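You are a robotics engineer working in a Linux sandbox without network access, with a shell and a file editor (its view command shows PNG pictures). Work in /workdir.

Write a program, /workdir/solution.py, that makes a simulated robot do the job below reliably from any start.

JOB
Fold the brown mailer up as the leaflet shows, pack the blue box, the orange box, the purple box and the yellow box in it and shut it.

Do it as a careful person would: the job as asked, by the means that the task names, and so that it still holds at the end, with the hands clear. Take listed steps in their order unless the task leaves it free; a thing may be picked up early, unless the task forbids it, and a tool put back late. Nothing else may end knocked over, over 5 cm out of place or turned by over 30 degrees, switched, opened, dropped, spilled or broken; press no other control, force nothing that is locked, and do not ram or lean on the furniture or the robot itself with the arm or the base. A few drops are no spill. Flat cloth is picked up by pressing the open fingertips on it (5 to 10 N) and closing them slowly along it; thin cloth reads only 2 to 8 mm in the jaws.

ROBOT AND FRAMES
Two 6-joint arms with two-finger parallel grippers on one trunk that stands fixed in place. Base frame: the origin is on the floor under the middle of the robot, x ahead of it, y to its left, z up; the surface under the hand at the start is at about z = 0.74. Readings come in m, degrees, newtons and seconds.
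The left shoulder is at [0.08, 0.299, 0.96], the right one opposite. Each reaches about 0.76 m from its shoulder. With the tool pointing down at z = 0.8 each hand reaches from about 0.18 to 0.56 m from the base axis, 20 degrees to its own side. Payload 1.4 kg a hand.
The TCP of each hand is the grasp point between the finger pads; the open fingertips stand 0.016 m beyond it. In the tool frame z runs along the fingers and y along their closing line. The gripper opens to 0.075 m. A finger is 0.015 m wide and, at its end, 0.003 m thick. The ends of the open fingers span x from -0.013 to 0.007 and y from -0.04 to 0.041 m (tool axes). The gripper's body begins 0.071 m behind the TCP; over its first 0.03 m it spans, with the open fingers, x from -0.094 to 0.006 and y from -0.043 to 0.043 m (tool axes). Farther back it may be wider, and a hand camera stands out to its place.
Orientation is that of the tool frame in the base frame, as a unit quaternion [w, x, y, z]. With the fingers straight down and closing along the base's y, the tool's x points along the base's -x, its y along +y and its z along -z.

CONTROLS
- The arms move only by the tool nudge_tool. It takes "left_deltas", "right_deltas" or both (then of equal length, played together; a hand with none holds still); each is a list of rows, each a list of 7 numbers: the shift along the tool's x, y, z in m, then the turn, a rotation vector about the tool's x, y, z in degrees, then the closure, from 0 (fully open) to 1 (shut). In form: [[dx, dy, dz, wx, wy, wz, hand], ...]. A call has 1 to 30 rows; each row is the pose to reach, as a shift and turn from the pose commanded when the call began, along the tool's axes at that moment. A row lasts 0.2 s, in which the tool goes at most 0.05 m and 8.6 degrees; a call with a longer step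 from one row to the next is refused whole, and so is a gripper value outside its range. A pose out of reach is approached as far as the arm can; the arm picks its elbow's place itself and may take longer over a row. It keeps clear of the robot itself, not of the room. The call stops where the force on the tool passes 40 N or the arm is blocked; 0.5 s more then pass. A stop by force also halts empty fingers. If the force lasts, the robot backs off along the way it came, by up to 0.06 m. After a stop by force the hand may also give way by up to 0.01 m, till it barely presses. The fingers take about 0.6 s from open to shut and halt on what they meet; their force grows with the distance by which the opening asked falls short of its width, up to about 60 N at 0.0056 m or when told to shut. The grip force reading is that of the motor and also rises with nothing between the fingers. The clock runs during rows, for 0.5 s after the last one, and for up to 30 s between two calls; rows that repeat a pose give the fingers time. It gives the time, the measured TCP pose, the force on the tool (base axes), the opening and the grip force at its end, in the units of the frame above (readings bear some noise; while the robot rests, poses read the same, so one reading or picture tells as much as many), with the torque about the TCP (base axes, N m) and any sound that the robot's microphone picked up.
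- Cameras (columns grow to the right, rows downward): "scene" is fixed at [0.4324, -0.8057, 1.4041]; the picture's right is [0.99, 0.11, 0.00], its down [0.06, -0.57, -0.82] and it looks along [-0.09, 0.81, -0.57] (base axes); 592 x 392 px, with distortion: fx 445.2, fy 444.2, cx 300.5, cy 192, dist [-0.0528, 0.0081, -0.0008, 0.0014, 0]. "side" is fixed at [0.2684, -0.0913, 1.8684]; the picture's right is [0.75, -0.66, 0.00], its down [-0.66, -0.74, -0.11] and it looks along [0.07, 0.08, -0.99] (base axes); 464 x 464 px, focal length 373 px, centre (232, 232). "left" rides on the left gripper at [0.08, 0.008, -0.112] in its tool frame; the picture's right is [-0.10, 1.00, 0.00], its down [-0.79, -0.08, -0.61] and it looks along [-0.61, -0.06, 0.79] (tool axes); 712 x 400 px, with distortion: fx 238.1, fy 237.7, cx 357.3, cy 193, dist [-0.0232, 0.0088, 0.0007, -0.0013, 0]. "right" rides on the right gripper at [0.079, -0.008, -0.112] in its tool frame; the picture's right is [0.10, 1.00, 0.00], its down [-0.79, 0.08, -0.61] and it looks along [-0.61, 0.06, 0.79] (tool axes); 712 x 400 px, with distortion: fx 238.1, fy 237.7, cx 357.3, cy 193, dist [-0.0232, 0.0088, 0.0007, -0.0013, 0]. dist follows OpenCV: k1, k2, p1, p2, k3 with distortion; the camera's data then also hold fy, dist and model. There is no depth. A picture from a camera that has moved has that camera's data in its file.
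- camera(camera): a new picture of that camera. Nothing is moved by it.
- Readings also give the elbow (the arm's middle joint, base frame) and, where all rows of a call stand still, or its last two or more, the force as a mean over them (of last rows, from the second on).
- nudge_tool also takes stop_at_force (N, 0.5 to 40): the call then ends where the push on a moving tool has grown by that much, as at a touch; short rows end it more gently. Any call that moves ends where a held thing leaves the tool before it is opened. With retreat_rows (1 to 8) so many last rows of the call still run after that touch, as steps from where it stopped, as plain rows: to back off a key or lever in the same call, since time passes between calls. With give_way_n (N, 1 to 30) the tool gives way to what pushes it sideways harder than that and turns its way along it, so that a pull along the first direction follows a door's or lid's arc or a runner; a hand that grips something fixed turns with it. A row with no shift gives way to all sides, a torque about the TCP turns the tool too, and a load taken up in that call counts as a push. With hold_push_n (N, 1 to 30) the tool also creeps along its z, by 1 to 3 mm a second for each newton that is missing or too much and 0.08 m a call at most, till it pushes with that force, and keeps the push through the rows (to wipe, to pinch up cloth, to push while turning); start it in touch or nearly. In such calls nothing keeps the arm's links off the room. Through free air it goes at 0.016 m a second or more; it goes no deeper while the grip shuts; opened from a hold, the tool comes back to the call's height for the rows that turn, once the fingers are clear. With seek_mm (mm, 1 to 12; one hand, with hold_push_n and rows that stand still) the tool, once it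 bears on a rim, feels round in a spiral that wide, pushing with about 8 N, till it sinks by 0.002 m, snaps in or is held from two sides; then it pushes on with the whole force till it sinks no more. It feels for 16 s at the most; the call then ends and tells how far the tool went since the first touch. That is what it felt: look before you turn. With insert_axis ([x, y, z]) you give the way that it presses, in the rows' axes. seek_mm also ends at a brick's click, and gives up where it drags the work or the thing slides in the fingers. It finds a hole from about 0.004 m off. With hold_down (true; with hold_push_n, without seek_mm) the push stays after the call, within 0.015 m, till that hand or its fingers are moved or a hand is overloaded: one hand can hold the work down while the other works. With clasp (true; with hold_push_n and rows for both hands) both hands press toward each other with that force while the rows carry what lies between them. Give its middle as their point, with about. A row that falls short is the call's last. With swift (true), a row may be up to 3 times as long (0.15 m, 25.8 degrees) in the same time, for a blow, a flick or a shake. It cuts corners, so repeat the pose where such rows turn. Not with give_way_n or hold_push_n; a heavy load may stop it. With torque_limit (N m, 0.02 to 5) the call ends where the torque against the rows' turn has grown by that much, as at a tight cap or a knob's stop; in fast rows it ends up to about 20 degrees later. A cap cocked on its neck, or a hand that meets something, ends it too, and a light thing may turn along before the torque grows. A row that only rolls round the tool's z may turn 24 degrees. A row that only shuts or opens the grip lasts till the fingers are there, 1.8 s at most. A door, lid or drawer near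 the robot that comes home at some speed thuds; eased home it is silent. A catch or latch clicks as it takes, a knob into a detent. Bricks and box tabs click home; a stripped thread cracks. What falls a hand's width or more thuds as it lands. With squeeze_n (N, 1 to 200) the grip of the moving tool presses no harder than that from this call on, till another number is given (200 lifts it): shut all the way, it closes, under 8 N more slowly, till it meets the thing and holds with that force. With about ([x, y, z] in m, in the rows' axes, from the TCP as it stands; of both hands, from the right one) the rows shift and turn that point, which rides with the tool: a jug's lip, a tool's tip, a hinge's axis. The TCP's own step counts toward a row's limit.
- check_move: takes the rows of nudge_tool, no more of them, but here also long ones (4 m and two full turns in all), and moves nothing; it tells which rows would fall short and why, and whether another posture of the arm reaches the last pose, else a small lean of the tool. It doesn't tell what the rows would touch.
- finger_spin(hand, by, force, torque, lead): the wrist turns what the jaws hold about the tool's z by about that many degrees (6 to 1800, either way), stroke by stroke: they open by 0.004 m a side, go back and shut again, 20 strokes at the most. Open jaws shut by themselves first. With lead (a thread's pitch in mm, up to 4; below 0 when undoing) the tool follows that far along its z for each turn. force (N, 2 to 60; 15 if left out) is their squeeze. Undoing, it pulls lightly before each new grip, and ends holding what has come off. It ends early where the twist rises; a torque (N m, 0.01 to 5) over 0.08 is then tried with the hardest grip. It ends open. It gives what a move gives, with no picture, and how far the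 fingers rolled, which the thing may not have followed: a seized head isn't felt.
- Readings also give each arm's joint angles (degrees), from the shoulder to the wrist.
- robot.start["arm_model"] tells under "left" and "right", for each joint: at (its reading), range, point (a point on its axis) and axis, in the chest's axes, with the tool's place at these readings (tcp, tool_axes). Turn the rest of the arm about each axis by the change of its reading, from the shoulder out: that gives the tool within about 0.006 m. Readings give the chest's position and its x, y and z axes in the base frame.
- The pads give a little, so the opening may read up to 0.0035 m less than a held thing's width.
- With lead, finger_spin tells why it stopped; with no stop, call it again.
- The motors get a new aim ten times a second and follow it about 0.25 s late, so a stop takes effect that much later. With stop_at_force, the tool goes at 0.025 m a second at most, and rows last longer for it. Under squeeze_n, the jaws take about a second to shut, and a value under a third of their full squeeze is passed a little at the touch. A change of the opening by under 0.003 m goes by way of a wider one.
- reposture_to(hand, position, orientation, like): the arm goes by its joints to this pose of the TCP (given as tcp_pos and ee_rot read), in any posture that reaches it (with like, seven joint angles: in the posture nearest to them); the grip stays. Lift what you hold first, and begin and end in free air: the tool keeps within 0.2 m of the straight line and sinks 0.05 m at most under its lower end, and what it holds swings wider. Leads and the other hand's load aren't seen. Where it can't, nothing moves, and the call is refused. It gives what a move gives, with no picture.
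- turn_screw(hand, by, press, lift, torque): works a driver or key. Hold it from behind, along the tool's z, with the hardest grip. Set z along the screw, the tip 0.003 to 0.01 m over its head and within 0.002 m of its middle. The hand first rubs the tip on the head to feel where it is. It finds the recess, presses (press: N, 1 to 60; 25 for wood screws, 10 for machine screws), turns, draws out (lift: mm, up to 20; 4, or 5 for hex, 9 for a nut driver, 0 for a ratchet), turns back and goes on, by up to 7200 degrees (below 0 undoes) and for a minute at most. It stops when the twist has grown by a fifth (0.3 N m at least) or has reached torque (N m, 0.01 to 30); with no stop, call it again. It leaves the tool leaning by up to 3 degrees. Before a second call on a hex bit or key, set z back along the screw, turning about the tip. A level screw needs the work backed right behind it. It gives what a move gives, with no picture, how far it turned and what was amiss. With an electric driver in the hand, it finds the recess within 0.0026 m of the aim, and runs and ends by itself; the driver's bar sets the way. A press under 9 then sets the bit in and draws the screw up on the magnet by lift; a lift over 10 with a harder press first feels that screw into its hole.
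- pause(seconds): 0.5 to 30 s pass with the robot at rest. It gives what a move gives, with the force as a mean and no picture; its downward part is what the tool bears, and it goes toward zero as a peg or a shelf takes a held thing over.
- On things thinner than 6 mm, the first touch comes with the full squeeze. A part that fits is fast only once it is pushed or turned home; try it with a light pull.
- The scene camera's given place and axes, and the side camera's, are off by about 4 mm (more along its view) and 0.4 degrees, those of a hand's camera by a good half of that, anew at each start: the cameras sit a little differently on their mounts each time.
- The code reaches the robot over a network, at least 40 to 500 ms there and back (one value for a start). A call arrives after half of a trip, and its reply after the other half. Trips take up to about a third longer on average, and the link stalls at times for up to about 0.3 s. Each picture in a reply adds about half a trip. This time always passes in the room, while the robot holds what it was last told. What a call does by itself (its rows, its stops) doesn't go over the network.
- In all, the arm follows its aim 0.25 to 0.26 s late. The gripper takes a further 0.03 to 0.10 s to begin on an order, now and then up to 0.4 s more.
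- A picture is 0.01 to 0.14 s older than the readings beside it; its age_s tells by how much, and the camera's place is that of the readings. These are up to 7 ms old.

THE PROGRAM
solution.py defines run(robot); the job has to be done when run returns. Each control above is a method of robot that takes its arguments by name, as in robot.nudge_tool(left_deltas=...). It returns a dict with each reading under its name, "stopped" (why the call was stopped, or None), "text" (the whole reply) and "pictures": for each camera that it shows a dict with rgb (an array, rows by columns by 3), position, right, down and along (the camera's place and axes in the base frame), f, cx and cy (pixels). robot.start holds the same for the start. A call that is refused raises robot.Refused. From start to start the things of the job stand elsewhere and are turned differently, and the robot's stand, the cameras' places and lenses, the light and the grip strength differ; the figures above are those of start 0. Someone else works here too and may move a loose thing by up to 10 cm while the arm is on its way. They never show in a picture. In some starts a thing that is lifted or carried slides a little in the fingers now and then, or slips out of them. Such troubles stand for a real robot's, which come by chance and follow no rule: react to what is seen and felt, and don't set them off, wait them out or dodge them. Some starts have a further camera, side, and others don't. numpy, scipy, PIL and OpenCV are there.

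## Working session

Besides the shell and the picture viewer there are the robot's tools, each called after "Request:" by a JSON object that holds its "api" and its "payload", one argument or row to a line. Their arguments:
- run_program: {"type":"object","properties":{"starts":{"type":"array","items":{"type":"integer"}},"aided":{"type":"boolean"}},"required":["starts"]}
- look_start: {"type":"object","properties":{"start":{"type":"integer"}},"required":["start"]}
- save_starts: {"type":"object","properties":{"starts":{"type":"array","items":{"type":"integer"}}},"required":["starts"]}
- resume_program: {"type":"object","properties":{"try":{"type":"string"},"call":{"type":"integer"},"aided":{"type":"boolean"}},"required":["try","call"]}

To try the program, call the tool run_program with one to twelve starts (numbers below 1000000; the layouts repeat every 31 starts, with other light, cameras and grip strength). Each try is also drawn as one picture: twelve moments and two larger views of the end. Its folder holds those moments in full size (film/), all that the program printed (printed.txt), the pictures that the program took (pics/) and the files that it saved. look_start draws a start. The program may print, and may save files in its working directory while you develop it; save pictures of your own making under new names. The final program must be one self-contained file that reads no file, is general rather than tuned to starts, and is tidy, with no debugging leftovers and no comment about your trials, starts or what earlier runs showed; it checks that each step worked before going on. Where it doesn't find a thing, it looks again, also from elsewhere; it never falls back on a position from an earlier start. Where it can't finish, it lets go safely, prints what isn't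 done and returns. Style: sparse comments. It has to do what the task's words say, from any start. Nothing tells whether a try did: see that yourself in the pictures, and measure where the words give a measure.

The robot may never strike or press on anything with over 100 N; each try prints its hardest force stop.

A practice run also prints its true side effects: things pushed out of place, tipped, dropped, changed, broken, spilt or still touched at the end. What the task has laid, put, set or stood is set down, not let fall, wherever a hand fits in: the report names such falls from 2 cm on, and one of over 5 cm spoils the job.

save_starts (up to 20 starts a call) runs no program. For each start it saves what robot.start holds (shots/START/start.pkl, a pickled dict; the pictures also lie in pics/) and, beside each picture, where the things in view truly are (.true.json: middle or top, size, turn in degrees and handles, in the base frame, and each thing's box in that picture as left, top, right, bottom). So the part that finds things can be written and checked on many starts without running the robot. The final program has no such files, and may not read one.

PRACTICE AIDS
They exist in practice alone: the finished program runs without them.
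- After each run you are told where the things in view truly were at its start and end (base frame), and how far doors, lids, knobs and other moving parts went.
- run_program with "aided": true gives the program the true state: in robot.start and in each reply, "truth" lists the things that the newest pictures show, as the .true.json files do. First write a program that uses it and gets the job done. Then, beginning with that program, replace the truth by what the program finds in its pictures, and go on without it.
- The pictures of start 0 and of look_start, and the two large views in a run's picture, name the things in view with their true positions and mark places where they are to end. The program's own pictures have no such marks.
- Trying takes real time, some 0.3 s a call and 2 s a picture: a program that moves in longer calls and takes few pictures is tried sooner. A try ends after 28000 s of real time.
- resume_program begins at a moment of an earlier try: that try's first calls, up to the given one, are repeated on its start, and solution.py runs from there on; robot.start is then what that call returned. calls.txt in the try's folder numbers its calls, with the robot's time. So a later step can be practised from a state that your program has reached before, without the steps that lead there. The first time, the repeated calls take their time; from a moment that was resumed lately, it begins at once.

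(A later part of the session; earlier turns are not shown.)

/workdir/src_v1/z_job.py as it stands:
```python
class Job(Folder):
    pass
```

```bash
cd /workdir && cat src/f_fold.py
```

```text
# ---------------------------------------------------------------- folding moves

class Folder(Rig):
    """The single folds. Each one bends its crease well past the angle wanted, since the card springs back."""

    def hold(self, seconds):
        self.call(self.robot.pause, seconds=seconds)

    def hover(self, s):
        return self.at(s, 185, -25, 110, -70, 15, 0, 50)

    def lookout(self, s):
        return self.at(s, 160, -10, 165, 0, 28, 0, OPEN)

    def facing(self, s):
        return self.at(s, 97, -45, 130, -90, 18, 6, OPEN)

    def high_view(self, s):
        return self.at(s, 155, 75, 235, 0, 25, 0, OPEN)

    def low_view(self, s):
        return self.at(s, 155, -25, 110, 0, 52, 0, OPEN)

    def inset(self):
        """How far toward the lid the hands must work for their cameras to clear the chest."""
        return np.clip((0.362 - self.belief["pose"][0]) / MM, 0, 36)

    def pin(self, s, u, v, hand, force=18, back=0):
        def at(w, share=0):
            return self.at(s, u, v, w, *hand, push=share * vec(0, -back, -force))
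        self.go(s, at(85), at(14))
        self.go(s, at(3), at(6, 0.5), step=4)
        self.go(s, at(6, 1))

    def unpin(self, s):
        goal = self.arm[s].goal
        self.go(s, goal.shifted(0 * Z), goal.shifted(0.08 * Z), step=15)

    def let_go(self):
        """Opens the hands a little and takes them up and out to the sides."""
        def way(s):
            pose = self.arm[s].pose()
            pose = pose.opened(min(OPEN, pose.gap + 12))
            u, _, w = self.local(pose.p)
            raised = pose.shifted(np.clip(100 - w, 20, 100) * MM * Z)
            return [pose, pose, raised, raised.shifted(-s * max(0, 190 - s * u) * MM * Y)]
        for _ in range(3):
            with suppress(Failed):
                return self.both(way, step=12, squeeze_n=200)

    def prise(self, s):
        """Lifts an inner wall by friction on its edge till it stays ajar, then works the fingertip under it."""
        def at(u, w, inward=0, up=0, tilt=8):
            return self.at(s, u, self.inset(), w, -90, np.interp(tilt, [30, 62], [24, 10]), tilt, 40, 1,
                           push=(-inward, 0, up))

        def touch():
            self.go(s, at(227, 12))
            self.go(s, at(226, 7), at(226, 1), at(226, 1.5, 0, -3), at(218, 1.5, 5.5, -3), step=4)
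            return self.fingertip(s)[0]
        for _ in range(5):
            edge = touch()
            self.go(s, at(edge, 4, 6), at(edge - 2, 20, 6.5, 0.5, 2), at(edge - 8, 33, 8.5, -2, -2), step=7, wait=12)
            self.go(s, at(edge - 1, 15, 4), at(edge, 11), at(226, 11), step=6)
            edge = touch()
            self.go(s, at(edge, 4, 6), at(edge - 1, 11, 5), step=5)
            self.go(s, at(edge - 2, 10, 4, 0, 26), at(edge - 5, 9, 3, 0, 44), swing=4)
            self.go(s, at(edge - 10, 8, 2, 0.5, 62), swing=4)
            self.go(s, at(198, 7, 1, 0.5, 62), step=4)
            if self.fingertip(s)[0] < edge - 8:
                return
            self.go(s, at(227, 20, 0, 0, 62))
        raise Failed("an inner wall would not come off the table")

    def raise_inner(self, s):
        """Bends an inner wall up at its outer crease, to serve as a handle."""
        def at(u, w, inward=0, up=0, tilt=55):
            return self.at(s, u, self.inset(), w, -90, 10, tilt, 32, 1, push=(-inward, 0, up))
        self.go(s, at(230, 70, tilt=10))
        self.pin(-s, -30, self.inset(), (-90, 12, 10), 18)
        self.prise(s)
        self.unpin(-s)
        self.pin(-s, -121, self.inset(), (-90, 10, 29), 12)
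        self.go(s, *[at(*point) for point in ((196, 12, 2, 3, 62), (187, 19, 2, 3, 60), (177, 26, 3, 3), (166, 29, 4, 2),
                                              (155, 28, 4.5, 1))], step=6)
        self.hold(3)
        self.go(s, at(175, 25), at(215, 20), at(230, 70, tilt=20), step=15)
        self.unpin(-s)

    def handle(self, s, lean, gap=0, w=22):
        return self.at(s, 159 + gap / 4, 0.4 * lean - 3 + self.inset() * lean / 38, w, -90, lean, gap / 3.5, gap)

    def take_handles(self, lean):
        self.both(lambda s: [self.handle(s, lean, 70), self.handle(s, lean)], wait=3)

    def rock(self, name, *stages, wait=0):
        """Tips the held blank over a crease. A stage is an angle and a shift ahead and up."""
        point, axis = self.crease(name)
        lean = -5 if name == "front" else 35
        self.both(lambda s: [self.handle(s, lean).turned(point, axis, -angle).shifted(vec(ahead, 0, up) * MM)
                             for angle, ahead, up in stages], wait=wait)

    def break_walls(self):
        """Lets the table bend the front and back walls far enough for a finger to get under them."""
        ahead = (0.465 - self.belief["pose"][0]) / MM
        self.both(lambda s: [self.handle(s, 0, 70, 80)])
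        self.take_handles(-5)
        self.rock("front", (0, 0, 15), (30, ahead / 2, 45), (35, ahead, 40), (35, ahead, 0), (55, ahead, 0),
                  (72, ahead, 0), wait=3)
        self.rock("front", (60, ahead, 30), (30, ahead / 2, 30), (0, 0, 15), (0, 0, 0))
        self.both(lambda s: [self.handle(s, -5, 70)])
        self.take_handles(35)
        self.rock("back", (30, -15, 0), (56, -30, 0), (30, -15, 0), (0, 0, 0))
        self.both(lambda s: [self.handle(s, 35, 70), self.handle(s, 25, 70, 85)])

    def pin_base(self, s, u=35):
        self.pin(s, u, -3, (-90, 27, 8, 30), 16)

    def brace(self, s):
        """Pins the floor and leans the fingers on the front wall, so that it can't tip inward."""
        self.pin(s, 50, -14, (-65, 19, 4), 16)
        self.go(s, self.at(s, 50, -14, 6, -65, 34, 4, push=(0, 0, -16)))

    def carry(self, x):
        """Lifts the mailer by its handles and sets it down square, x ahead of the robot."""
        self.both(lambda s: [self.handle(s, 30, 70, 80)])
        self.take_handles(30)
        held = {s: arm.pose().opened(0) for s, arm in self.arm.items()}
        origin, skew = vec(*self.belief["pose"][:2], 0), self.skew()
        moved = {s: pose.turned(origin, Z, -skew).shifted(x * X - origin) for s, pose in held.items()}
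        self.both(lambda s: [held[s].shifted(0.012 * Z), moved[s].shifted(0.012 * Z), moved[s]], step=6, swing=2)
        self.both(lambda s: [moved[s].opened(30)], wait=2)
        self.belief.x[:3] = x, 0, -np.pi / 2
        self.both(lambda s: [self.handle(s, 30, 70), self.handle(s, 30, 70, 80)])

    def skew(self):
        return wrap(np.degrees(self.belief["pose"][2]) + 90)

    def behind_lid(self, angle, u=64, force=0):
        radius = np.interp(angle, [50, 90, 135, 145], [176, 150, 70, 46])
        return self.at(-1, u, HALF_DEPTH + radius * cos(angle), 2 + radius * sin(angle), -90,
                       np.interp(angle, [15, 70], [25, 0]), np.interp(angle, [50, 125, 150], [60, 55, 28]),
                       push=(0, -force * sin(angle), force * cos(angle)))

    def lift_lid(self):
        """The right hand holds the blank down while the left one gets under the flap and sweeps the lid up."""
        at = self.behind_lid
        self.pin(1, 45, -12, (0, 16, 0, 30), 16)
        self.go(-1, self.at(-1, 180, 100, 100, -90, 20, 45), at(12, 150), at(4, 130), at(4))
        self.go(-1, *[at(angle, force=1.5) for angle in range(12, 83, 10)], at(60), at(35), at(35, 185), step=20)
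        self.unpin(1)

    def fold_back(self):
        at = self.behind_lid
        self.pin(1, 139, -20, (-90, 18, 30), 16)
        start = min(60, self.belief.angle("back") - 11)
        self.go(-1, at(start, 185), at(start))
        self.go(-1, *[at(angle, force=1.5) for angle in np.linspace(start + 6, 120, 9)], step=15)
        self.go(-1, at(135, force=3), at(145, force=8), step=10)
        self.go(-1, at(152, force=15), at(160, force=21), step=3)
        self.hold(10)
        self.go(-1, *[at(angle) for angle in range(145, 59, -10)], at(60, 185), step=15)
        self.ease_lid()
        self.unpin(1)

    def ease_lid(self, s=-1):
        """Tips the upright lid back a little, to make room for the wrists."""
        def at(u, v):
            return self.at(s, u, v, 135, -90, 25, 10)
        self.go(s, self.hover(s), at(150, -20), at(70, -10), at(70, 84), at(70, 20), self.hover(s), step=20)

    def fold_front(self):
        """One finger sweeps the wall over; the other hooks its edge, so that the first can't slide off."""
        def at(angle, inward=0, down=0, gap=45, clear=0, up=0):
            tilt = np.interp(angle, [20, 110], [33, 0])
            v, w = -55 * cos(angle) + 12 * sin(tilt), 55 * sin(angle) - 12 * cos(tilt)
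            if angle > 80:
                radius = np.interp(angle, [110, 140], [37, 44])
                v, w = -radius * cos(angle), radius * sin(angle)
            return self.at(-1, 62, v - HALF_DEPTH - 2 - clear, max(1, w) + 5 + up, 0, 30, -tilt, gap, -1,
                           push=(0, inward, -down))
        start = self.belief.angle("front")
        self.pin(1, 66, 8, (0, 25, -5), 25, 1.5)
        self.go(-1, at(start, clear=20, up=70), at(start, clear=20, up=8), at(start, clear=18))
        self.go(-1, at(start, 2), *[at(angle, 2 + angle / 40, -3 * cos(angle))
                                    for angle in np.linspace(start, 130, 7)[1:]], step=8)
        self.go(-1, at(134, 5, 3), at(134, 4, 3, 11), wait=4)
        self.go(-1, at(150, 5, 12, 11), at(158, 6, 18, 12), at(163, 6, 23, 13), step=3)
        self.hold(10)
        self.go(-1, at(140, gap=20), at(115, clear=4), at(95, clear=10), at(95, clear=15, up=50), step=12)
        self.unpin(1)

    def nudge_front(self, start, end, force):
        def at(v, w=38, push=0):
            return self.at(-1, 80, v, w, 0, 38, -8, push=(0, push, 0))
        self.go(-1, at(start, 90), at(start))
        self.go(-1, at(end, push=force), at(start), step=8)
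        self.go(-1, at(start, 90))

    def fold_ear(self, s, name):
        def at(angle, force=0, up=0, out=0):
            side = 1 if name == "back ear" else -1
            radius = np.interp(angle, [-80, -60, 0, 60], [47, 41, 40, 36] if side > 0 else [50, 46, 36, 36])
            hand = (-90, np.interp(angle, [10, 45, 80], [-3, 14, 42]), np.interp(angle, [-45, -10, 20, 60], [38, 31, 32, 39])) if side > 0 else (
                0, 42, np.interp(angle, [-60, 0, 40, 110], [-18, -30, -25, -7]))
            return self.at(s, 100 + radius * cos(angle) + 5 * sin(angle) + out,
                           side * (57 - radius * sin(angle) + 5 * cos(angle)),
                           np.interp(angle, [0, 90], [20 + 2 * side, 27]) + up, *hand,
                           push=(-force * sin(angle), -side * force * cos(angle), 0))
        self.go(s, at(0, 0, 65, 35), at(-80, 0, 55, 38), at(-80, 0, 36, 14), at(-80, 0, 5, 10), at(-65))
        self.go(s, at(-45), at(-20, 0.5), *[at(angle, 1.5) for angle in range(0, 141, 20)], step=10)
        self.hold(5)
        self.go(s, at(110), at(80), at(55), at(50, 0, 60, 25), step=15)

    def square_walls(self):
        """Pushes the front and back walls upright again, till their ears stand on the floor."""
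        at = self.behind_lid
        self.pin_base(1)
        self.go(-1, at(66, 185), at(66), at(80), at(98, force=1), at(80), at(68), at(68, 185), step=20)
        self.go(-1, self.hover(-1))
        self.nudge_front(-88, -60, 3)
        self.unpin(1)

    def raise_outer(self, s):
        def at(angle, gap=0, force=0, up=0):
            return self.at(s, HALF_WIDTH + 55 * cos(angle) + 1, 6, 22 + 55 * sin(angle) + up, -90, 35, -angle / 9, gap,
                           push=(-force * sin(angle), 0, force * cos(angle)))
        self.go(s, self.handle(s, 35, 70, 80), self.handle(s, 35, 70))
        self.go(s, at(0), wait=3)
        self.go(s, *[at(angle, 0, 2.5) for angle in range(14, 85, 14)], step=8)
        self.hold(3)
        self.go(s, at(65), at(45))
        self.go(s, at(45, 50), at(45, 50, up=50))

    def roll_side(self, s):
        """One finger holds the outer wall upright while the other rolls the inner wall over the ears.

        Then they pinch lightly and stroke the inner wall down till its tabs click into their slots."""
        def at(u, w, gap=0, tilt=-4, inward=0, down=0):
            return self.at(s, u, 6, w, -90, np.interp(tilt, [25, 49], [34, 26]), tilt, gap, 1, push=(-inward, 0, -down))
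        self.go(s, at(210, 85, 60, 49), at(205, 38, 60, 49))
        self.go(s, at(145, 32, 60, 49, 1), at(121, 36, 58, 49, 2), at(104, 42, 52, 32, 2.5, 1), at(104, 28, 44, 20, 2, 3),
                step=8)
        rolled = self.fingertip(s)[2] < 38
        if rolled:
            self.go(s, at(104, 25, 26, 0, 1, 1), step=8)
        for squeeze in (10, 13, 8) if rolled else ():
            self.go(s, at(106, 24, 11), step=4, wait=3, squeeze_n=200)
            self.go(s, at(101, 24), wait=7, squeeze_n=squeeze)
            self.go(s, at(101, 22, down=squeeze), at(101, 19, down=squeeze + 7), step=1, wait=3)
            if self.heard.count("click") > 1:
                break
        self.go(s, at(101, self.fingertip(s)[2]))
        self.go(s, at(112, self.fingertip(s)[2], 28, 0), wait=2, squeeze_n=200)
        self.go(s, at(112, 85, 28, 0), step=15)

    def press_side(self, s):
        """Presses a rolled wall's inner edge, which seats its tabs fully."""
        def at(w, force=0):
            return self.at(s, 97, -12, w, 0, -4, -16, push=(0, 0, -force))
        self.go(s, at(85), at(68))
        self.go(s, at(58), at(60, 10), step=4)
        self.go(s, at(60, 22), wait=5)
        self.go(s, at(60), at(85), self.hover(s))

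    def twist_wing(self, s):
        """Turns a wing in a pinch, since a push would only tip the lid."""
        point, axis = self.crease(("wing", s))

        def at(angle, gap=0, out=0):
            return self.at(s, 112 + out, HALF_DEPTH, 122 + out / 2, 0, 36, 0, gap).turned(point, axis, angle)
        self.go(s, at(0, 60, 50), at(0, 60))
        self.go(s, at(0), wait=3)
        self.go(s, *[at(angle) for angle in (22, 44, 66, 86, 66, 44)])
        self.go(s, at(44, 40), at(44, 40, 50))

    def crimp_wing(self, s):
        """One finger rolls the wing round to the lid's inside; the other ends behind the lid and backs it."""
        def at(u, v, gap=60, inward=0, ahead=0):
            return self.at(s, u, v, 110, 0, 58, 0, gap, -1, push=(-inward, ahead, 0))
        self.go(s, at(175, 44), at(135, 46))
        self.go(s, at(122, 39, 60, 1, -1), at(110, 28, 60, 2, -1.2), at(96, 23, 60, 2.5, -0.5), at(78, 26, 60, 2.2, 0.7),
                at(66, 35, 34, 1.2, 1.2), step=8)
        self.go(s, at(66, HALF_DEPTH - 9, 11), wait=5)
        self.go(s, at(68, 33, 40), at(84, 23), at(102, 21), at(175, 20), step=15)

    def fold_wing(self, s):
        inner = 28 if self.belief.angle(("wing", -s)) > 30 else 42
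        before_wing = [self.at(-s, u, -40, 90, -90, 30, 3, 30) for u in (160, inner)]
        self.go(-s, *before_wing)
        self.pin(-s, inner, -8, (-90, 30, 3, 30), 17)
        if self.belief.angle(("wing", s)) < 30:
            self.twist_wing(s)
        self.crimp_wing(s)
        self.unpin(-s)
        self.go(-s, *before_wing[::-1])

    def pin_wall(self, s):
        def at(w, down=0, u=100):
            return self.at(s, u, 0, w, -90, 15, 34, push=(0, 0, -down))
        self.go(s, at(100, u=150), at(70))
        self.go(s, at(60), at(62, 10), step=4)
        self.go(s, at(62, 20))

    def fold_flap(self, s):
        """Holds the flap and swings the lid back under it, which also opens the way for packing."""
        hinge, axis = self.crease("lid")

        def at(angle, back, gap=0, out=0):
            upright = self.at(s, 42, HALF_DEPTH, 186 + out, 0, 30, 0, gap)
            return upright.turned(hinge + LID * MM * Z, axis, angle).turned(hinge, axis, -back)
        start = self.belief.angle("flap"), self.lid_rise() - 90
        stages = (22, 2), (45, 5), (70, 20), (95, 40), (115, 55)
        self.pin_wall(-s)
        self.go(s, self.at(s, 160, 30, 235, 0, 30, 0, 60), at(*start, 60, 48), at(*start, 60))
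        self.go(s, at(*start), wait=3)
        self.go(s, *[at(*stage) for stage in stages if stage > start], at(132, 62), step=10)
        self.hold(5)
        self.go(s, at(100, 45), at(70, 30), step=10)
        self.go(s, at(70, 30, 40), at(70, 30, 40, 45))
        self.unpin(-s)

    def on_lid(self, s, rise, tilt, gap, force=0, radius=85, clear=2):
        """The rear fingertip on the lid's outside, the other one ahead of it over the flap."""
        return self.at(s, 15, HALF_DEPTH - radius * cos(rise) + clear * sin(rise),
                       HEIGHT + 1.5 + radius * sin(rise) + clear * cos(rise), 0, 20, -tilt, gap, 1,
                       push=(0, -force * sin(rise), -force * cos(rise)))

    def on_flap(self, s, rise, bend, tilt, force=0, radius=30, clear=2):
        """The front fingertip on the flap's outside, pushing toward the lid's hinge."""
        v = LID * cos(rise) + radius * cos(rise - bend) - clear * sin(rise - bend)
        w = LID * sin(rise) + radius * sin(rise - bend) + clear * cos(rise - bend)
        return self.at(s, 15, HALF_DEPTH - v, HEIGHT + 1.5 + w, 0, 20, -tilt, 39, -1,
                       push=force * unit([0, v, -w]) - min(force, 1.5) * Z)

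    def lower_lid(self, s):
        def at(rise, force=0, radius=88, clear=2):
            return self.on_lid(s, rise, np.interp(rise, [55, 116], [0, 18]), OPEN, force, radius, clear)
        rise = self.lid_rise()
        self.go(s, self.at(s, 160, 30, 220, 0, 25, 0, OPEN), at(rise, clear=35).shifted(0.07 * Z), at(rise, 0, 95, 35))
        self.go(s, at(100, 0, 90, 16), at(85, 1, 90, 8), *[at(rise, 1.5) for rise in (70, 55, 40, 25)], step=10)
        self.go(s, at(40), at(55), at(65), at(65).shifted(0.04 * Z), step=12)

    def lid_rise(self):
        return 180 - self.belief.angle("back") - self.belief.angle("lid")

    def tuck_flap(self, s):
        """Bends the flap in past the front wall, then holds it there while the other finger brings the lid down."""
        def at(v, w, tilt, inward, down):
            return self.at(s, 15, v, w, 0, 20, -tilt, 39, -1, push=(0, inward, -down))

        def bend(rise, more, *hand):
            return self.on_flap(s, 34 + rise * (start - 34), more + np.clip(self.belief.angle("flap"), 55, 80), *hand)
        start = np.clip(self.lid_rise(), 34, 70)
        self.go(s, bend(1.3, 0, 0).shifted(0.03 * Z), bend(1.3, 0, 0))
        self.go(s, bend(0.8, 0, 0), bend(0.4, 2, 6, 1), bend(0.15, 15, 12, 2), step=4, swing=3)
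        self.track(s, at(-43, 88, 22, 2.6, 2), at(-45, 78, 30, 2.2, 3), at(-47, 71, 30, 2, 3.5), at(-49, 65, 30, 1.8, 4),
                   at(-53, 65, 16, 1.5, 5), step=4, swing=3)

    def press_lid(self, s):
        self.go(s, *[self.on_lid(s, rise, tilt, 55, force, 78) for rise, tilt, force in (
            (18, 28, 2), (16, 0, 2), (10, 0, 4), (4, 0, 5), (2, 0, 7), (13, 0, 0))], step=5, swing=4)

    def seat_lid(self, s):
        def at(rise, force=0):
            return self.on_lid(s, rise, 0, 55, force, 97)
        self.go(s, at(14), step=8)
        self.go(s, at(6, 3), at(0, 6), at(0, 9), step=3)
        self.hold(8)
        self.go(s, at(0), at(0).shifted(0.07 * Z), step=10)
```

```bash
cd /workdir && cat src/z_job.py
```

```text
# ---------------------------------------------------------------- the job

CALIBRATION = [(0.37, 0.13, 0.12, -80, 0, 10), (0.41, 0.11, 0.08, 0, 25), (0.42, 0.11, 0.08, 45, 18, -18),
               (0.39, 0.09, 0.06, -80, 10, 42), (0.41, 0.13, 0.07, -45, 30)]


class Job(Packer):
    def find_blank(self, views):
        pose, score = locate_blank(views)
        self.belief.reset(self.belief.part["pose"], pose, [0.012, 0.012, 0.06])
        return self.belief.absorb(views)

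    def follow_blank(self, views):
        """Fits the flat blank where it was; finds it anew if it has been moved."""
        x, P = self.belief.x.copy(), self.belief.P.copy()
        if self.belief.absorb(views) < 0.45:
            self.belief.x, self.belief.P = x, P
            self.find_blank(views + self.views(*[name for name in self.fixed if name not in [v.name for v in views]]))

    def balance_colours(self, views):
        """Takes each camera's colour cast from how it shows the card."""
        for name in {view.name for view in views}:
            own = [view for view in views if view.name == name]
            card = np.median(np.concatenate([view.rgb[view.silhouette(self.belief.shape()) * warmth(view.rgb) > 0.02]
                                             for view in own]), 0)
            self.balance[name] = CARD_COLOUR * card.mean() / card
            for view in own:
                view.rgb *= self.balance[name]

    def survey(self):
        """Finds everything; the blank's outline, seen from many postures, also calibrates arms and cameras."""
        pairs, gaps = [], []
        self.anchor()
        for stand in SURVEY:
            self.both(lambda s: [above(s, *stand)])
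            pairs.append(self.views(-1, 1, *([] if pairs else self.fixed)))
            gaps.append([arm.gap for arm in self.arm.values()])
        for i in (0, 1):
            self.belief.see_fingers([views[i] for views in pairs], [gap[i] for gap in gaps])
        self.find_blank(pairs[0])
        for views in pairs[1:]:
            self.follow_blank(views)
        wide, close = sum(pairs, []), []
        self.balance_colours(wide)
        for stand in CALIBRATION:
            self.both(lambda s: [above(s, *stand, gap=0)])
            close += self.views(-1, 1)
            self.follow_blank(close[-2:])
        for view in wide + close:
            self.belief.seat(view)
        self.leaflet = find_leaflet([view for view in wide + close if view.name in HANDS])
        for name in self.spot(BOXES, wide):
            self.search(name)

    def make_room(self):
        for name in sorted(BOXES, key=lambda name: -abs(self.boxes[name][1])):
            for _ in range(5):
                if abs(self.boxes[name][1]) > 0.42 and 0.3 < self.boxes[name][0] < 0.51:
                    break
                self.both(lambda s: [self.aside(s)])
                self.attempt(lambda: self.park(self.pick(name), name))
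            else:
                raise Failed(f"the {name} box could not be set aside")

    def square_blank(self):
        """Slides the blank in front of the robot, lid away, short of the leaflet."""
        far = min(self.leaflet[abs(self.leaflet[:, 1]) < 0.09, 0], default=1)
        goal = vec(np.clip(far - 0.275, 0.32, 0.392) + MIDDLE[1], 0, 0)
        nearest = min(0.3, 0.04 + self.belief.shape().place(EDGE_OWNER, EDGE_POINT)[:, 0].min())
        pairs, pair, left_before = list(NOOK_PAIRS), None, np.inf
        for _ in range(14):
            self.both(lambda s: [above(s, 0.37, 0.2, 0.15, -75, 5)])
            self.anchor()
            self.find_blank(self.views(-1, 1, *self.fixed))
            shift, twist = (goal - self.belief.shape().place(0, MIDDLE)) * [1, 1, 0], -self.skew()
            if abs(shift[0]) < 0.007 and abs(shift[1]) < 0.015 and abs(twist) < 3:
                return
            left = np.linalg.norm(shift) / MM + 2.5 * abs(twist)
            if left > max(0.6 * left_before, left_before - 35):
                pairs.sort(key=lambda other: other == pair)
            left_before = left
            if abs(twist) > 45:
                shift[0] += min(0, far - 0.25 - goal[0])
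                twist -= 20 * np.sign(twist)
            tries = (self.cage(pairs, a * shift, b * twist, nearest) for b in np.linspace(1, 0, 11) for a in (1, 0.5))
            pair, ways = next(filter(None, tries), (None, None))
            if not ways:
                break
            self.attempt(self.drag, ways)
        raise Failed("the blank would not slide into place")

    def fit(self, views, *creases):
        """Fits the mailer to pictures; these creases are measured anew. Gives the share of its outline that agrees."""
        belief, fits = self.belief, []
        silhouette = Silhouette(views, belief)
        belief.loosen(8, 3)
        x, P = belief.x, belief.P
        for moved in (False, True):
            belief.x, belief.P = x.copy(), P.copy()
            if moved:
                silhouette.relocate()
            silhouette.seesaw()
            for i, name in enumerate(creases):
                silhouette.gauge(name, creases[i + 1:])
            fits.append((belief.absorb(views), moved, belief.x, belief.P))
            if fits[-1][0] > 0.65:
                break
        agreement, _, belief.x, belief.P = max(fits)
        return agreement

    def observe(self, *creases, stand=None):
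        """Looks at the mailer from nearby, and from high above if it isn't found there."""
        for _ in range(3):
            with suppress(Failed):
                views = []
                for place in (self.lookout, stand or self.hover):
                    self.both(lambda s: [self.hover(s), place(s)])
                    views += self.views(-1, 1)
                    self.anchor()
                self.both(lambda s: [self.hover(s)])
                if self.fit(views, *creases) > 0.4:
                    return
            self.let_go()
            self.both(lambda s: [above(s, *SURVEY[0])])
            self.fit(self.views(-1, 1, *self.fixed), *creases)
        raise Failed("the mailer is not to be seen as it should be")

    def expect(self, spread, angles):
        for name, angle in angles.items():
            self.belief.expect(name, angle, spread)

    def attempt(self, move, *arguments):
        try:
            move(*arguments)
        except Failed:
            self.let_go()

    def insist(self, creases, fold, *arguments, stand=None):
        """Repeats a fold till the pictures show it. Each crease has its usual and its least angle."""
        for _ in range(4):
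            self.attempt(fold, *arguments)
            self.expect(5, {name: usual for name, (usual, _) in creases.items()})
            self.observe(*[name for name, (_, least) in creases.items() if least], stand=stand)
            short = [name for name, (_, least) in creases.items() if least and self.belief.angle(name) < least]
            if not short:
                return
        raise Failed(f"the crease {short[0]} does not stay folded")

    def place_at(self, x, slack=0.008):
        for _ in range(3):
            at, y, _ = self.belief["pose"]
            if abs(at - x) > slack or abs(y) > 0.025 or abs(self.skew()) > 4:
                self.attempt(self.carry, x)
                self.observe()

    def make_handles(self):
        for s in (1, -1):
            self.expect(3, {("inner", s): 3})
            self.insist({("top", s): (49, 35)}, self.raise_inner, s)

    def raise_walls(self):
        self.expect(4, {("top", 1): 56, ("top", -1): 56, ("inner", 1): 6, ("inner", -1): 6})
        self.insist({"front": (33, 12), "back": (14, 7)}, self.break_walls)
        self.insist({"back": (31, 24)}, self.lift_lid)
        self.place_at(0.395, 0.015)
        self.insist({"back": (82, 72), ("back ear", 1): (-44, -90), ("back ear", -1): (-44, -90), "lid": (0, None),
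                     ("top", 1): (50, None)}, self.fold_back)
        self.expect(4, {("top", 1): 55})
        self.place_at(0.418)
        self.insist({"front": (96, 88), ("front ear", 1): (-44, -90), ("front ear", -1): (-44, -90)}, self.fold_front)

    def tuck_ears(self, s):
        self.brace(-s)
        for name in ("back ear", "front ear"):
            if self.belief.angle((name, s)) < 70:
                self.fold_ear(s, name)
        self.unpin(-s)

    def fold_ears(self):
        for s in (1, -1):
            self.place_at(0.402)
            self.insist({("front ear", s): (86, 70), ("back ear", s): (86, 70), "front": (84, None), "back": (85, None)},
                        self.tuck_ears, s)
        self.insist({"front": (92, 80), "back": (92, 80)}, self.square_walls)

    def close_side(self, s):
        self.pin_base(-s, 50)
        if self.belief.angle(("outer", s)) < 30:
            self.raise_outer(s)
        self.roll_side(s)
        self.unpin(-s)

    def lock_side(self, s):
        self.heard = ""
        for _ in range(3):
            self.insist({("outer", s): (90, 80), ("top", s): (82, None), ("inner", s): (98, None),
                         "front": (91, None), "back": (90, None)}, self.close_side, s)
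            self.attempt(self.press_side, s)
            if self.heard.count("click") > 1:
                return self.expect(1, {(name, s): 90 for name in ("outer", "top", "inner", "front ear", "back ear")})
        raise Failed(f"the tabs of the {SIDE_NAME[s]} wall do not click home")

    def roll_sides(self):
        for s in (-1, 1):
            self.lock_side(s)

    def fold_lid(self):
        for s in (-1, 1):
            self.insist({("wing", s): (89, 81), "lid": (0, None)}, self.fold_wing, s, stand=self.facing)
        self.insist({"back": (84, None), "lid": (-20, -90), "flap": (68, 50)}, self.fold_flap, -1, stand=self.high_view)

    def stow(self, name):
        s = self.pick(name)
        held = self.taken[s]
        lean = -np.degrees(np.arcsin(held.R[2, 0]))
        if not suits_packing(s, held.R) or self.arm[s].gap > BOXES[name][0][1] + 8:
            return self.park(s, name)
        middle = (box_centre(name, self.boxes[name]) - held.p) @ held.R
        self.go(s, held.shifted(0.045 * Z), self.at(s, 230, -15, self.local(held.p)[2] + 45, 0, lean), step=18)
        self.check_grip(s, name)
        self.fit(self.views(-s, *self.fixed))
        self.go(-s, self.aside(-s))
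        self.lower_in(s, name, middle * [1, 0, 1], lean)

    def packed(self, name):
        s = np.sign(SLOTS[name][0])
        self.go(s, self.facing(s))
        view, = self.views(s)
        self.go(s, self.hover(s))
        return pixels_inside(view, name, self.belief.shape()) > 200

    def pack(self):
        for name in SLOTS:
            for _ in range(5):
                self.attempt(self.stow, name)
                self.both(lambda s: [self.hover(s)], squeeze_n=200)
                if self.packed(name):
                    del self.boxes[name]
                    break
            else:
                raise Failed(f"the {name} box would not go in")
        self.observe(stand=self.facing)

    def close_lid(self):
        if self.lid_rise() < 12:
            self.go(-1, self.on_lid(-1, 30, 0, 55))
            return self.seat_lid(-1)
        self.pin_wall(1)
        if self.lid_rise() > 70:
            self.lower_lid(-1)
            self.expect(3, {"back": 90, "lid": 30})
        self.tuck_flap(-1)
        self.press_lid(-1)
        self.seat_lid(-1)
        self.unpin(1)

    def shut(self):
        self.insist({"back": (90, None), "lid": (90, 85), "flap": (89, -90)}, self.close_lid, stand=self.low_view)

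    def withdraw(self):
        with suppress(Failed):
            self.both(lambda s: [above(s, 0.36, 0.28, 0.2)], squeeze_n=200)


def run(robot):
    job = Job(robot)
    steps = [("finding the things", job.survey), ("clearing the space for folding", job.make_room),
             ("laying the blank square", job.square_blank), ("lifting the blank's ends", job.make_handles),
             ("raising the front and back walls", job.raise_walls), ("folding the ears in", job.fold_ears),
             ("rolling and locking the side walls", job.roll_sides), ("folding the lid's wings and flap", job.fold_lid),
             ("packing the boxes", job.pack), ("shutting the lid", job.shut)]
    try:
        while steps:
            steps[0][1]()
            steps.pop(0)
    except (Failed, robot.Refused) as trouble:
        print(f"Stopped: {trouble}. Not done: {'; '.join(name for name, _ in steps)}.")
        job.let_go()
    job.withdraw()
```

```bash
cd /workdir && cat src/d_vision.py
```

```text
# ---------------------------------------------------------------- seeing

HANDS = ("left", "right")
CAMERAS = HANDS + ("scene", "side")
CARD_COLOUR = vec(1.2, 1.02, 0.78)


class View:
    """A picture and where its camera really stood."""

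    def __init__(self, name, picture, q=None, slack=None):
        self.name, self.q, self.slack = name, q, slack
        self.rgb = np.array(picture["rgb"], np.float32)
        self.told_at = vec(picture["position"])
        axes = vec([picture[k] for k in ("right", "down", "along")]).T
        self.told_R = Rotation.from_matrix(axes).as_matrix()
        self.at, self.R = self.told_at, self.told_R
        self.focal = vec(picture["f"], picture.get("fy", picture["f"]))
        self.centre = vec(picture["cx"], picture["cy"]) - 0.5
        self.dist = vec(picture.get("dist", np.zeros(5)))

    def project(self, points):
        c = (points - self.at) @ self.R
        x, y = np.moveaxis(c[..., :2] / np.maximum(c[..., 2:], 0.01), -1, 0)
        k1, k2, p1, p2, k3 = self.dist
        r = np.minimum(x * x + y * y, 4)
        gain = 1 + r * (k1 + r * (k2 + r * k3))
        return np.stack([x * gain + 2 * p1 * x * y + p2 * (r + 2 * x * x),
                         y * gain + 2 * p2 * x * y + p1 * (r + 2 * y * y)], -1) * self.focal + self.centre

    def shows(self, points, margin=4):
        px = self.project(points)
        size = vec(self.rgb.shape[1::-1])
        return ((points - self.at) @ self.R[:, 2] > 0.02) & ((px > margin) & (px < size - 1 - margin)).all(-1)

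    def colours(self, px):
        px = np.clip(px, -9, 2000).astype(np.float32)
        return cv2.remap(self.rgb, px[..., 0], px[..., 1], cv2.INTER_LINEAR)

    def rays(self, px):
        flat = cv2.undistortPoints(((px - self.centre) / self.focal).reshape(-1, 1, 2), np.eye(3), self.dist)[:, 0]
        return unit(np.c_[flat, np.ones(len(flat))]) @ self.R.T

    def at_height(self, px, z):
        ray = self.rays(px)[0]
        return self.at + ray * (z - self.at[2]) / min(ray[2], -1e-3)

    def hsv(self):
        return np.moveaxis(cv2.cvtColor(cv2.GaussianBlur(self.rgb, (0, 0), 0.7) / 255, cv2.COLOR_RGB2HSV), -1, 0)

    def silhouette(self, shape, panels=range(len(NAMES))):
        mask = np.zeros(self.rgb.shape[:2], np.uint8)
        for i in panels:
            cv2.fillPoly(mask, [np.round(self.project(shape.corners(i))).astype(np.int32)], 1)
        return mask


def warmth(rgb):
    """Above zero on card, well below on the green table, about zero on grey."""
    r, g, b = np.moveaxis(rgb, -1, 0)
    return (r - 0.6 * g - 0.4 * b) / (r + g + 20)


def verdict(w):
    """1 for a warmth that means card, -1 for the table, else 0."""
    return 1.0 * (w > 0.04) - (w < -0.17)


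class Belief:
    """Gaussian estimate of the mailer's pose and creases and of the errors of arms and cameras."""

    def __init__(self, chains):
        self.chains, self.part = chains, {}
        sigma = []
        blocks = [("pose", [0.02, 0.02, 0.1]), ("angles", [1e-4] * len(NAMES))]
        for name in CAMERAS:
            blocks.append(((name, "bloom"), [0.5]))
            if name in HANDS:
                blocks += [((name, "zero"), np.radians([0.8, 0.8, 0.8, 2, 2, 3])),
                           ((name, "jitter"), np.radians([0.12, 0.08, 0.08, 0.15, 0.15, 0.15])),
                           ((name, "sag"), 0.5 * SAG + 1e-7),
                           ((name, "base"), [0.002] * 3), ((name, "tool"), [0.0015] * 3),
                           ((name, "mount"), [0.0025, 0.0015, 0.003] + [0.004] * 3)]
            else:
                blocks.append(((name, "mount"), [0.005] * 3 + [0.007] * 3))
        for key, values in blocks:
            self.part[key] = np.arange(len(sigma), len(sigma) + len(values))
            sigma += list(values)
        self.prior = vec(sigma)
        self.x, self.P = np.zeros(len(sigma)), np.diag(self.prior ** 2)

    def __getitem__(self, key):
        return self.x[self.part[key]]

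    def reset(self, index, value, sigma):
        self.x[index] = value
        self.P[index, :] = 0
        self.P[:, index] = 0
        self.P[index, index] = np.square(sigma)

    def expect(self, name, degrees, spread):
        self.reset(self.part["angles"][INDEX[name]], np.radians(degrees), np.radians(spread))

    def loosen(self, mm, degrees):
        index = self.part["pose"]
        self.P[index, index] += np.square([mm * MM, mm * MM, np.radians(degrees)])

    def angle(self, name):
        return np.degrees(self["angles"][INDEX[name]])

    def shape(self):
        return Shape(self["pose"], self["angles"])

    def joint_error(self, hand, q):
        return self[hand, "zero"] + (SAG + self[hand, "sag"]) * self.chains[hand].load(q)

    def offset(self, hand, R):
        return self[hand, "base"] + R @ self[hand, "tool"]

    def correct(self, residual, sigma):
        """Kalman update that draws a function of the estimate toward zero."""
        x, error, J = self.x, residual(), []
        for step in np.eye(len(x)) * 1e-6:
            self.x = x + step
            J.append((residual() - error) / 1e-6)
        J = vec(J).T
        S = J @ self.P @ J.T + np.diag(np.square(sigma))
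        gain = self.P @ J.T @ np.linalg.inv(S) * (error @ np.linalg.solve(S, error) < 25)
        self.x, self.P = x - gain @ error, self.P - gain @ S @ gain.T

    def see_fingers(self, views, gaps):
        """Calibrates a hand's camera by where its pictures show the open fingertips."""
        view = views[0]
        chain = self.chains[view.name]

        def tips(gap):
            self.seat(view)
            p, R = chain.fk(self.true_joints(view))[:2]
            return view.project(vec([(7, k * (gap / 2 + 1.6), 0) for k in (-1, 1)]) * MM @ R.T + p
                                + self.offset(view.name, R)) + [0, 2.2]
        seen = tips(OPEN) + np.median([find_tips(v, tips(gap)) - tips(gap) for v, gap in zip(views, gaps)], 0)
        self.correct(lambda: (tips(OPEN) - seen).ravel(), [0.35, 1.2] * 2)

    def true_joints(self, view):
        return view.q + self.joint_error(view.name, view.q) - PLAY * view.slack + self[view.name, "jitter"]

    def seat(self, view):
        """Puts the view's camera in its estimated place; gives the twists that each unknown adds."""
        mount = self[view.name, "mount"]
        spin, slide = np.zeros((2, len(self.x), 3))
        R = np.eye(3)
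        if view.name in HANDS:
            chain = self.chains[view.name]
            p0, R0 = chain.fk(view.q)[:2]
            p, R, axes, points = chain.fk(self.true_joints(view))
            view.at = p + self.offset(view.name, R) + R @ (R0.T @ (view.told_at - p0) + mount[:3])
            slide[self.part[view.name, "base"]], slide[self.part[view.name, "tool"]] = np.eye(3), R.T
            view.R = R @ expm(mount[3:]) @ R0.T @ view.told_R
            for key, gain in (((view.name, "jitter"), 1), ((view.name, "zero"), 1),
                              ((view.name, "sag"), chain.load(view.q)[:, None])):
                spin[self.part[key]], slide[self.part[key]] = gain * axes, gain * cross(points, axes)
        else:
            view.at, view.R = view.told_at + mount[:3], expm(mount[3:]) @ view.told_R
        index = self.part[view.name, "mount"]
        slide[index[:3]], spin[index[3:]], slide[index[3:]] = R.T, R.T, cross(view.at, R.T)
        return spin, slide

    def contours(self, view, shape):
        """Points of the panels' edges that stand against the background."""
        owner = EDGE_OWNER
        points, outward = shape.place(owner, EDGE_POINT), shape.direct(owner, EDGE_OUT)
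        normal = shape.R[owner][:, :, 2]
        across = unit(cross(cross(normal, outward), points - view.at))
        across *= np.sign((across * outward).sum(1))[:, None]
        reach = np.linalg.norm(points - view.at, axis=1)
        seen = shape.cast(view.at, unit(points - view.at)).min(0) > reach - 0.004
        points = points + normal * (CARD / 2 * MM * np.sign((normal * across).sum(1)))[:, None]
        beside = points + across * (0.001 + 3 * reach / view.focal[0])[:, None]
        free = np.isinf(shape.cast(view.at, unit(beside - view.at)).min(0))
        keep = seen & free & view.shows(points)
        return owner[keep], points[keep], across[keep]

    def linearise(self, view):
        spin, slide = self.seat(view)
        shape = self.shape()
        owner, points, across = self.contours(view, shape)
        px = view.project(points)
        flow = np.stack([view.project(points + 1e-4 * axis) - px for axis in (X, Y, Z)], -1) / 1e-4
        along = unit(np.einsum("nij,nj->ni", flow, cross(across, points - view.at)))
        normal = along[:, ::-1] * [1, -1]
        gradient = np.einsum("ni,nij->nj", normal, flow)
        flip = np.sign((gradient * across).sum(1))[:, None]
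        normal, gradient = normal * flip, gradient * flip
        moment = cross(points, gradient)
        J = -(moment @ spin.T + gradient @ slide.T)
        J[:, self.part["pose"]] = np.c_[gradient[:, :2], cross(points - shape.t[0], gradient)[:, 2]]
        every = np.arange(len(NAMES))
        axes, pivots = shape.direct(every, AXIS), shape.place(every, PIVOT)
        J[:, self.part["angles"]] = (moment @ axes.T + gradient @ cross(pivots, axes).T) * CARRIED[owner]
        J[:, self.part[view.name, "bloom"]] = 1
        return px + normal * self[view.name, "bloom"], normal, J

    def measure(self, view, root, shrink):
        px, normal, J = self.linearise(view)
        K = J @ root
        window = np.clip(3 * shrink * np.linalg.norm(K, axis=1), 2.5, 40)
        return (K, window, *find_edges(view, px, normal, window)) if len(px) else None

    def absorb(self, views):
        """Fits the estimate to pictures of one moment; gives the share of the visible outline that agrees."""
        for hand in HANDS:
            self.reset(self.part[hand, "jitter"], 0, self.prior[self.part[hand, "jitter"]])
        x0, root = self.x.copy(), np.linalg.cholesky(self.P)
        z = np.zeros(len(x0))
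        for shrink in (1, 0.7, 0.45, 0.25, 0.12, 0.05, 0, 0):
            parts = [part for part in (self.measure(view, root, shrink) for view in views) if part]
            if not parts:
                self.x = x0
                return 0
            K, window, offset, found, visible = map(np.concatenate, zip(*parts))
            target, scale = offset + K @ z, 0.25 * window
            for _ in range(4):
                weight = found / (1 + ((target - K @ z) / scale) ** 2) / (1 + scale) ** 2
                H = np.eye(len(z)) + K.T @ (K * weight[:, None])
                z = np.linalg.solve(H, K.T @ (weight * target))
            self.x = x0 + root @ z
        self.P = root @ np.linalg.solve(H, root.T)
        self.P = (self.P + self.P.T) / 2
        for view in views:
            self.seat(view)
        return (found & visible & (abs(target - K @ z) < 1.2)).sum() / (visible.sum() + 20)


def find_edges(view, px, normal, window):
    """Offsets along the normals to where card gives way to the table."""
    half = np.ceil(window.max()) + 4
    s = np.arange(-half, half + 0.1, 0.5)
    w = warmth(view.colours(px[:, None] + normal[:, None] * s[:, None]))
    inside, outside, s = w[:, :-12], w[:, 12:], s[6:-6]
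    drop = (w[:, 4:-8] - w[:, 8:-4]) * (inside > 0.03) * (verdict(outside) < 0)
    score = drop * np.exp(-0.7 * (s / window[:, None]) ** 2) * (abs(s) <= window[:, None])
    best, rows = score.argmax(1), np.arange(len(px))
    near = w[rows[:, None], best[:, None] + np.arange(13)]
    share = np.clip((near - near[:, -1:]) / (near[:, :1] - near[:, -1:] + 1e-9), 0, 1)
    visible = verdict(inside[:, len(s) // 2]) * verdict(outside[:, len(s) // 2]) != 0
    return s[best] + 0.5 * share.sum(1) - 3.25, score.max(1) > 0.03, visible


class Silhouette:
    """Rays that met card or table, for finding a pose or a crease's angle without a good guess."""

    def __init__(self, views, belief):
        self.belief, self.views, self.bundles = belief, views, []
        for view in views:
            step = 5 if view.name in HANDS else 3
            px = np.stack(np.meshgrid(*[np.arange(2, size, step) for size in view.rgb.shape[1::-1]]), -1)
            w, rays = warmth(view.colours(px)).ravel(), view.rays(px)
            ground = view.at + rays * (TABLE - view.at[2]) / np.minimum(rays[:, 2:], -0.01)
            vote = np.minimum(verdict(w), ground[:, 0] > 0.2)
            near = np.linalg.norm(cross(belief.shape().t[0] - view.at, rays), axis=1) < 0.3
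            self.bundles.append((view.at, rays[near & (vote != 0)], vote[near & (vote != 0)]))

    def score(self, pose, angles, bundles=None, panels=slice(None)):
        shape = Shape(pose, angles)
        return sum(np.isfinite(shape.cast(at, rays, panels)).any(0) @ vote for at, rays, vote in bundles or self.bundles)

    def relocate(self):
        pose, angles = self.belief["pose"], self.belief["angles"]
        sparse = [(at, rays[::5], vote[::5]) for at, rays, vote in self.bundles]
        for size in (1, -0.4):
            simplex = np.r_[[pose], pose + size * np.diag([0.05, 0.05, 0.3])]
            pose = minimize(lambda x: -self.score(x, angles, sparse), pose, method="Nelder-Mead",
                            options=dict(initial_simplex=simplex, maxfev=80)).x
        self.belief.reset(self.belief.part["pose"], pose, [0.008, 0.008, 0.06])

    def seesaw(self):
        """With its back wall half up, the blank may rest on its floor or on its lid."""
        pose, angles = self.belief["pose"], self.belief["angles"]
        tilt = max(0, angles[INDEX["back"]], key=lambda tilt: self.score(pose, np.r_[tilt, angles[1:]]))
        self.belief.expect("base", np.degrees(tilt), 3 if tilt else 0.01)

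    def gauge(self, name, unknown=()):
        """Takes the angle that fits the pictures best; among equals, the one nearest to the expected."""
        i, pose, angles, shape = INDEX[name], self.belief["pose"], self.belief["angles"], self.belief.shape()
        moving, free = CARRIED[:, i] & [other not in unknown for other in NAMES], []
        for at, rays, vote in self.bundles:
            keep = np.isinf(shape.cast(at, rays, ~CARRIED[:, i])).all(0)
            free.append((at, rays[keep], vote[keep]))
        expected = self.belief.angle(name)

        def merit(degrees):
            angles[i] = np.radians(degrees)
            edges = sum(contrast(view, Shape(pose, angles), moving) for view in self.views)
            return self.score(pose, angles, free, moving) + 8 * edges - 0.4 * abs(degrees - expected)
        self.belief.expect(name, max(np.arange(expected % 3 - 60, 125, 3), key=merit), 3)


def contrast(view, shape, panels):
    """How clearly the picture shows the cut edges of these panels, also against other card."""
    chosen = panels[EDGE_OWNER] & EDGE_CUT
    points = shape.place(EDGE_OWNER[chosen], EDGE_POINT[chosen])
    along = shape.direct(EDGE_OWNER[chosen], cross(EDGE_OUT[chosen], Z))
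    reach = np.linalg.norm(points - view.at, axis=1)
    seen = view.shows(points) & (shape.cast(view.at, unit(points - view.at)).min(0) > reach - 0.004)
    px = view.project(points)
    normal = unit(view.project(points + MM * along) - px)[:, ::-1] * [1, -1]
    rgb = view.colours(px[:, None] + normal[:, None] * np.arange(-2.5, 3)[:, None])
    w = warmth(rgb)
    step = np.minimum(np.ptp(np.log(rgb[..., 0] + 10), axis=1), 0.4) * (w.max(1) > 0.05)
    return (step - 0.15) @ (seen & verdict(w[:, [0, -1]]).all(1))


def find_tips(view, guesses):
    """The topmost dark points near the guessed pixels."""
    tips, steps = [], np.arange(-14, 14.1, 0.25)
    for guess in guesses:
        px = np.stack(np.meshgrid(steps, steps), -1) + guess
        light = view.colours(px).max(-1)
        dark = light <= (np.percentile(light, 4) + np.median(light)) / 2
        _, labels, stats, _ = cv2.connectedComponentsWithStats(np.uint8(dark))
        finger = px[labels == 1 + stats[1:, 4].argmax()]
        top = finger[:, 1].min()
        tips.append((finger[finger[:, 1] < top + 3, 0].mean(), top))
    return vec(tips)


def locate_blank(views):
    """Rough pose of the flat blank, by matching its outline to the table seen from above."""
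    cell = 0.006
    x, y = np.meshgrid(np.arange(-0.15, 1.0, cell), np.arange(-0.7, 0.7, cell))
    ground = np.stack([x, y, np.full_like(x, TABLE)], -1)
    evidence = np.zeros(x.shape, np.float32)
    for view in views:
        w = warmth(view.colours(view.project(ground))) * view.shows(ground)
        evidence += (w > 0.04) * 1.0 - (w < -0.04)
    best = (-np.inf, None)
    for yaw in range(0, 360, 4):
        blank = np.zeros((105, 105), np.uint8)
        for outline in OUTLINE:
            corners = outline @ turn(Z, yaw)[:2, :2].T * MM / cell + 52
            cv2.fillPoly(blank, [np.round(corners * 8).astype(np.int32)], 1, shift=3)
        ring = cv2.dilate(blank, np.ones((9, 9))) - blank
        template = (blank / blank.sum() - ring / ring.sum()).astype(np.float32)
        _, score, _, (i, j) = cv2.minMaxLoc(cv2.matchTemplate(evidence, template, cv2.TM_CCORR))
        if score > best[0]:
            best = (score, vec(x[j + 52, i + 52], y[j + 52, i + 52], np.radians(wrap(yaw))))
    return best[1], best[0] / len(views)


def find_leaflet(views):
    """Points on the table that the white leaflet hides from the robot."""
    x, y = np.meshgrid(np.arange(0.52, 0.85, 0.004), np.arange(-0.4, 0.4, 0.004))
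    ground = np.stack([x, y, np.full_like(x, TABLE)], -1)
    votes = np.zeros(x.shape)
    for view in views:
        rgb = view.colours(view.project(ground))
        dim, bright = rgb.min(-1), rgb.max(-1)
        votes += view.shows(ground) * (1.0 * (dim > np.maximum(0.8 * bright, 125)) - (dim < 0.75 * bright - 5))
    return ground[cv2.morphologyEx(np.uint8(votes > 1), cv2.MORPH_OPEN, np.ones((3, 3))) > 0]


# name: size in mm, range of hue, least saturation
BOXES = {"orange": ((62, 28, 28), (10, 42), 0.33), "purple": ((62, 28, 28), (245, 325), 0.17),
         "blue": ((96, 35, 35), (197, 240), 0.33), "yellow": ((58, 22, 22), (42, 68), 0.45)}
CUBE = vec([(i, j, k) for i in (-1, 1) for j in (-1, 1) for k in (-1, 1)]) / 2


class Paint:
    """Where a picture shows one box's colour and where it shows the table."""

    def __init__(self, view, name, ignored=None):
        size, (low, high), least = BOXES[name]
        hue, saturation, value = view.hsv()
        self.view, self.corners = view, CUBE * size * MM
        self.mask = (low < hue) & (hue < high) & (saturation > least) & (saturation * value > 0.09)
        if ignored is not None:
            self.mask &= cv2.dilate(view.silhouette(ignored), np.ones((5, 5))) == 0
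        table = (110 < hue) & (hue < 186) & (saturation > 0.2)
        self.sums = [np.pad(np.cumsum(mask, 1), ((1, 1), (1, 0))).astype(float) for mask in (self.mask, table)]

    def areas(self, centre, R, margin=0.0):
        """Pixels of colour, of table and of anything inside the outline of a box that lies so."""
        corners = (self.corners + margin * np.sign(self.corners)) @ R.T + centre
        hull = cv2.convexHull(self.view.project(corners).astype(np.float32))[:, 0]
        sides = np.roll(hull, -1, 0) - hull
        px = hull[:, None] + sides[:, None] * np.arange(0.025, 1, 0.05)[:, None]
        counts = [map_coordinates(sums, [px[..., 1] + 1, px[..., 0] + 0.5], order=1, mode="nearest").mean(1)
                  @ sides[:, 1] for sums in self.sums]
        return vec(*counts, cv2.contourArea(hull))

    def blobs(self, z):
        _, _, stats, middles = cv2.connectedComponentsWithStats(
            cv2.morphologyEx(np.uint8(self.mask), cv2.MORPH_CLOSE, np.ones((5, 5))))
        return [self.view.at_height(middle, z) for middle, area in zip(middles[1:], stats[1:, 4]) if area > 25]


def fit_box(paints, lie, start, steps):
    """The parameters of lie(), which gives a centre and axes, that cover most colour and least table."""
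    def loss(x):
        return sum(paint.areas(*lie(x)) @ (-1, 1, 0.1) for paint in paints)
    return minimize(loss, start, method="Nelder-Mead",
                    options=dict(initial_simplex=np.r_[[start], start + np.diag(steps)], maxfev=140)).x


def find_box(name, views, mailer):
    """A box's x, y and yaw on the table, or None."""
    paints = [Paint(view, name, mailer if name in ("orange", "yellow") else None) for view in views]
    z = TABLE + BOXES[name][0][2] / 2 * MM

    def lie(x):
        return vec(x[0], x[1], z), turn(Z, x[2])

    def merit(x):
        merits = []
        for paint in paints:
            if paint.view.shows(lie(x)[0]):
                inner = paint.areas(*lie(x))
                ring = paint.areas(*lie(x), 0.012) - inner
                inner, ring = inner / inner[2], ring / ring[2]
                merits.append((inner[0] - inner[1] - 2 * ring[0]) * min(1, 1.6 * ring[1]))
        return sum(merits)

    spots = [vec(p[0], p[1], 0) for paint in paints for p in paint.blobs(z) if 0.1 < p[0] < 0.85 and abs(p[1]) < 0.7]
    starts = [max((spot + yaw * Z for yaw in range(0, 180, 30)), key=merit) for spot in spots]
    fits = [fit_box(paints, lie, start, (0.008, 0.008, 15)) for start in sorted(starts, key=merit)[-4:]]
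    best = max(fits, key=merit, default=None)
    return best if fits and merit(best) > 0.3 else None



def pixels_inside(view, name, mailer):
    """How much of a box's colour shows in the mailer. A warm colour must be more vivid than the card."""
    _, (low, high), least = BOXES[name]
    hue, saturation, value = view.hsv()[:, view.silhouette(mailer, range(3)) > 0]
    if high < 90:
        least = np.median(saturation[hue < 90]) + 0.17
    return ((low < hue) & (hue < high) & (saturation > least) & (value > 0.3)).sum()
```

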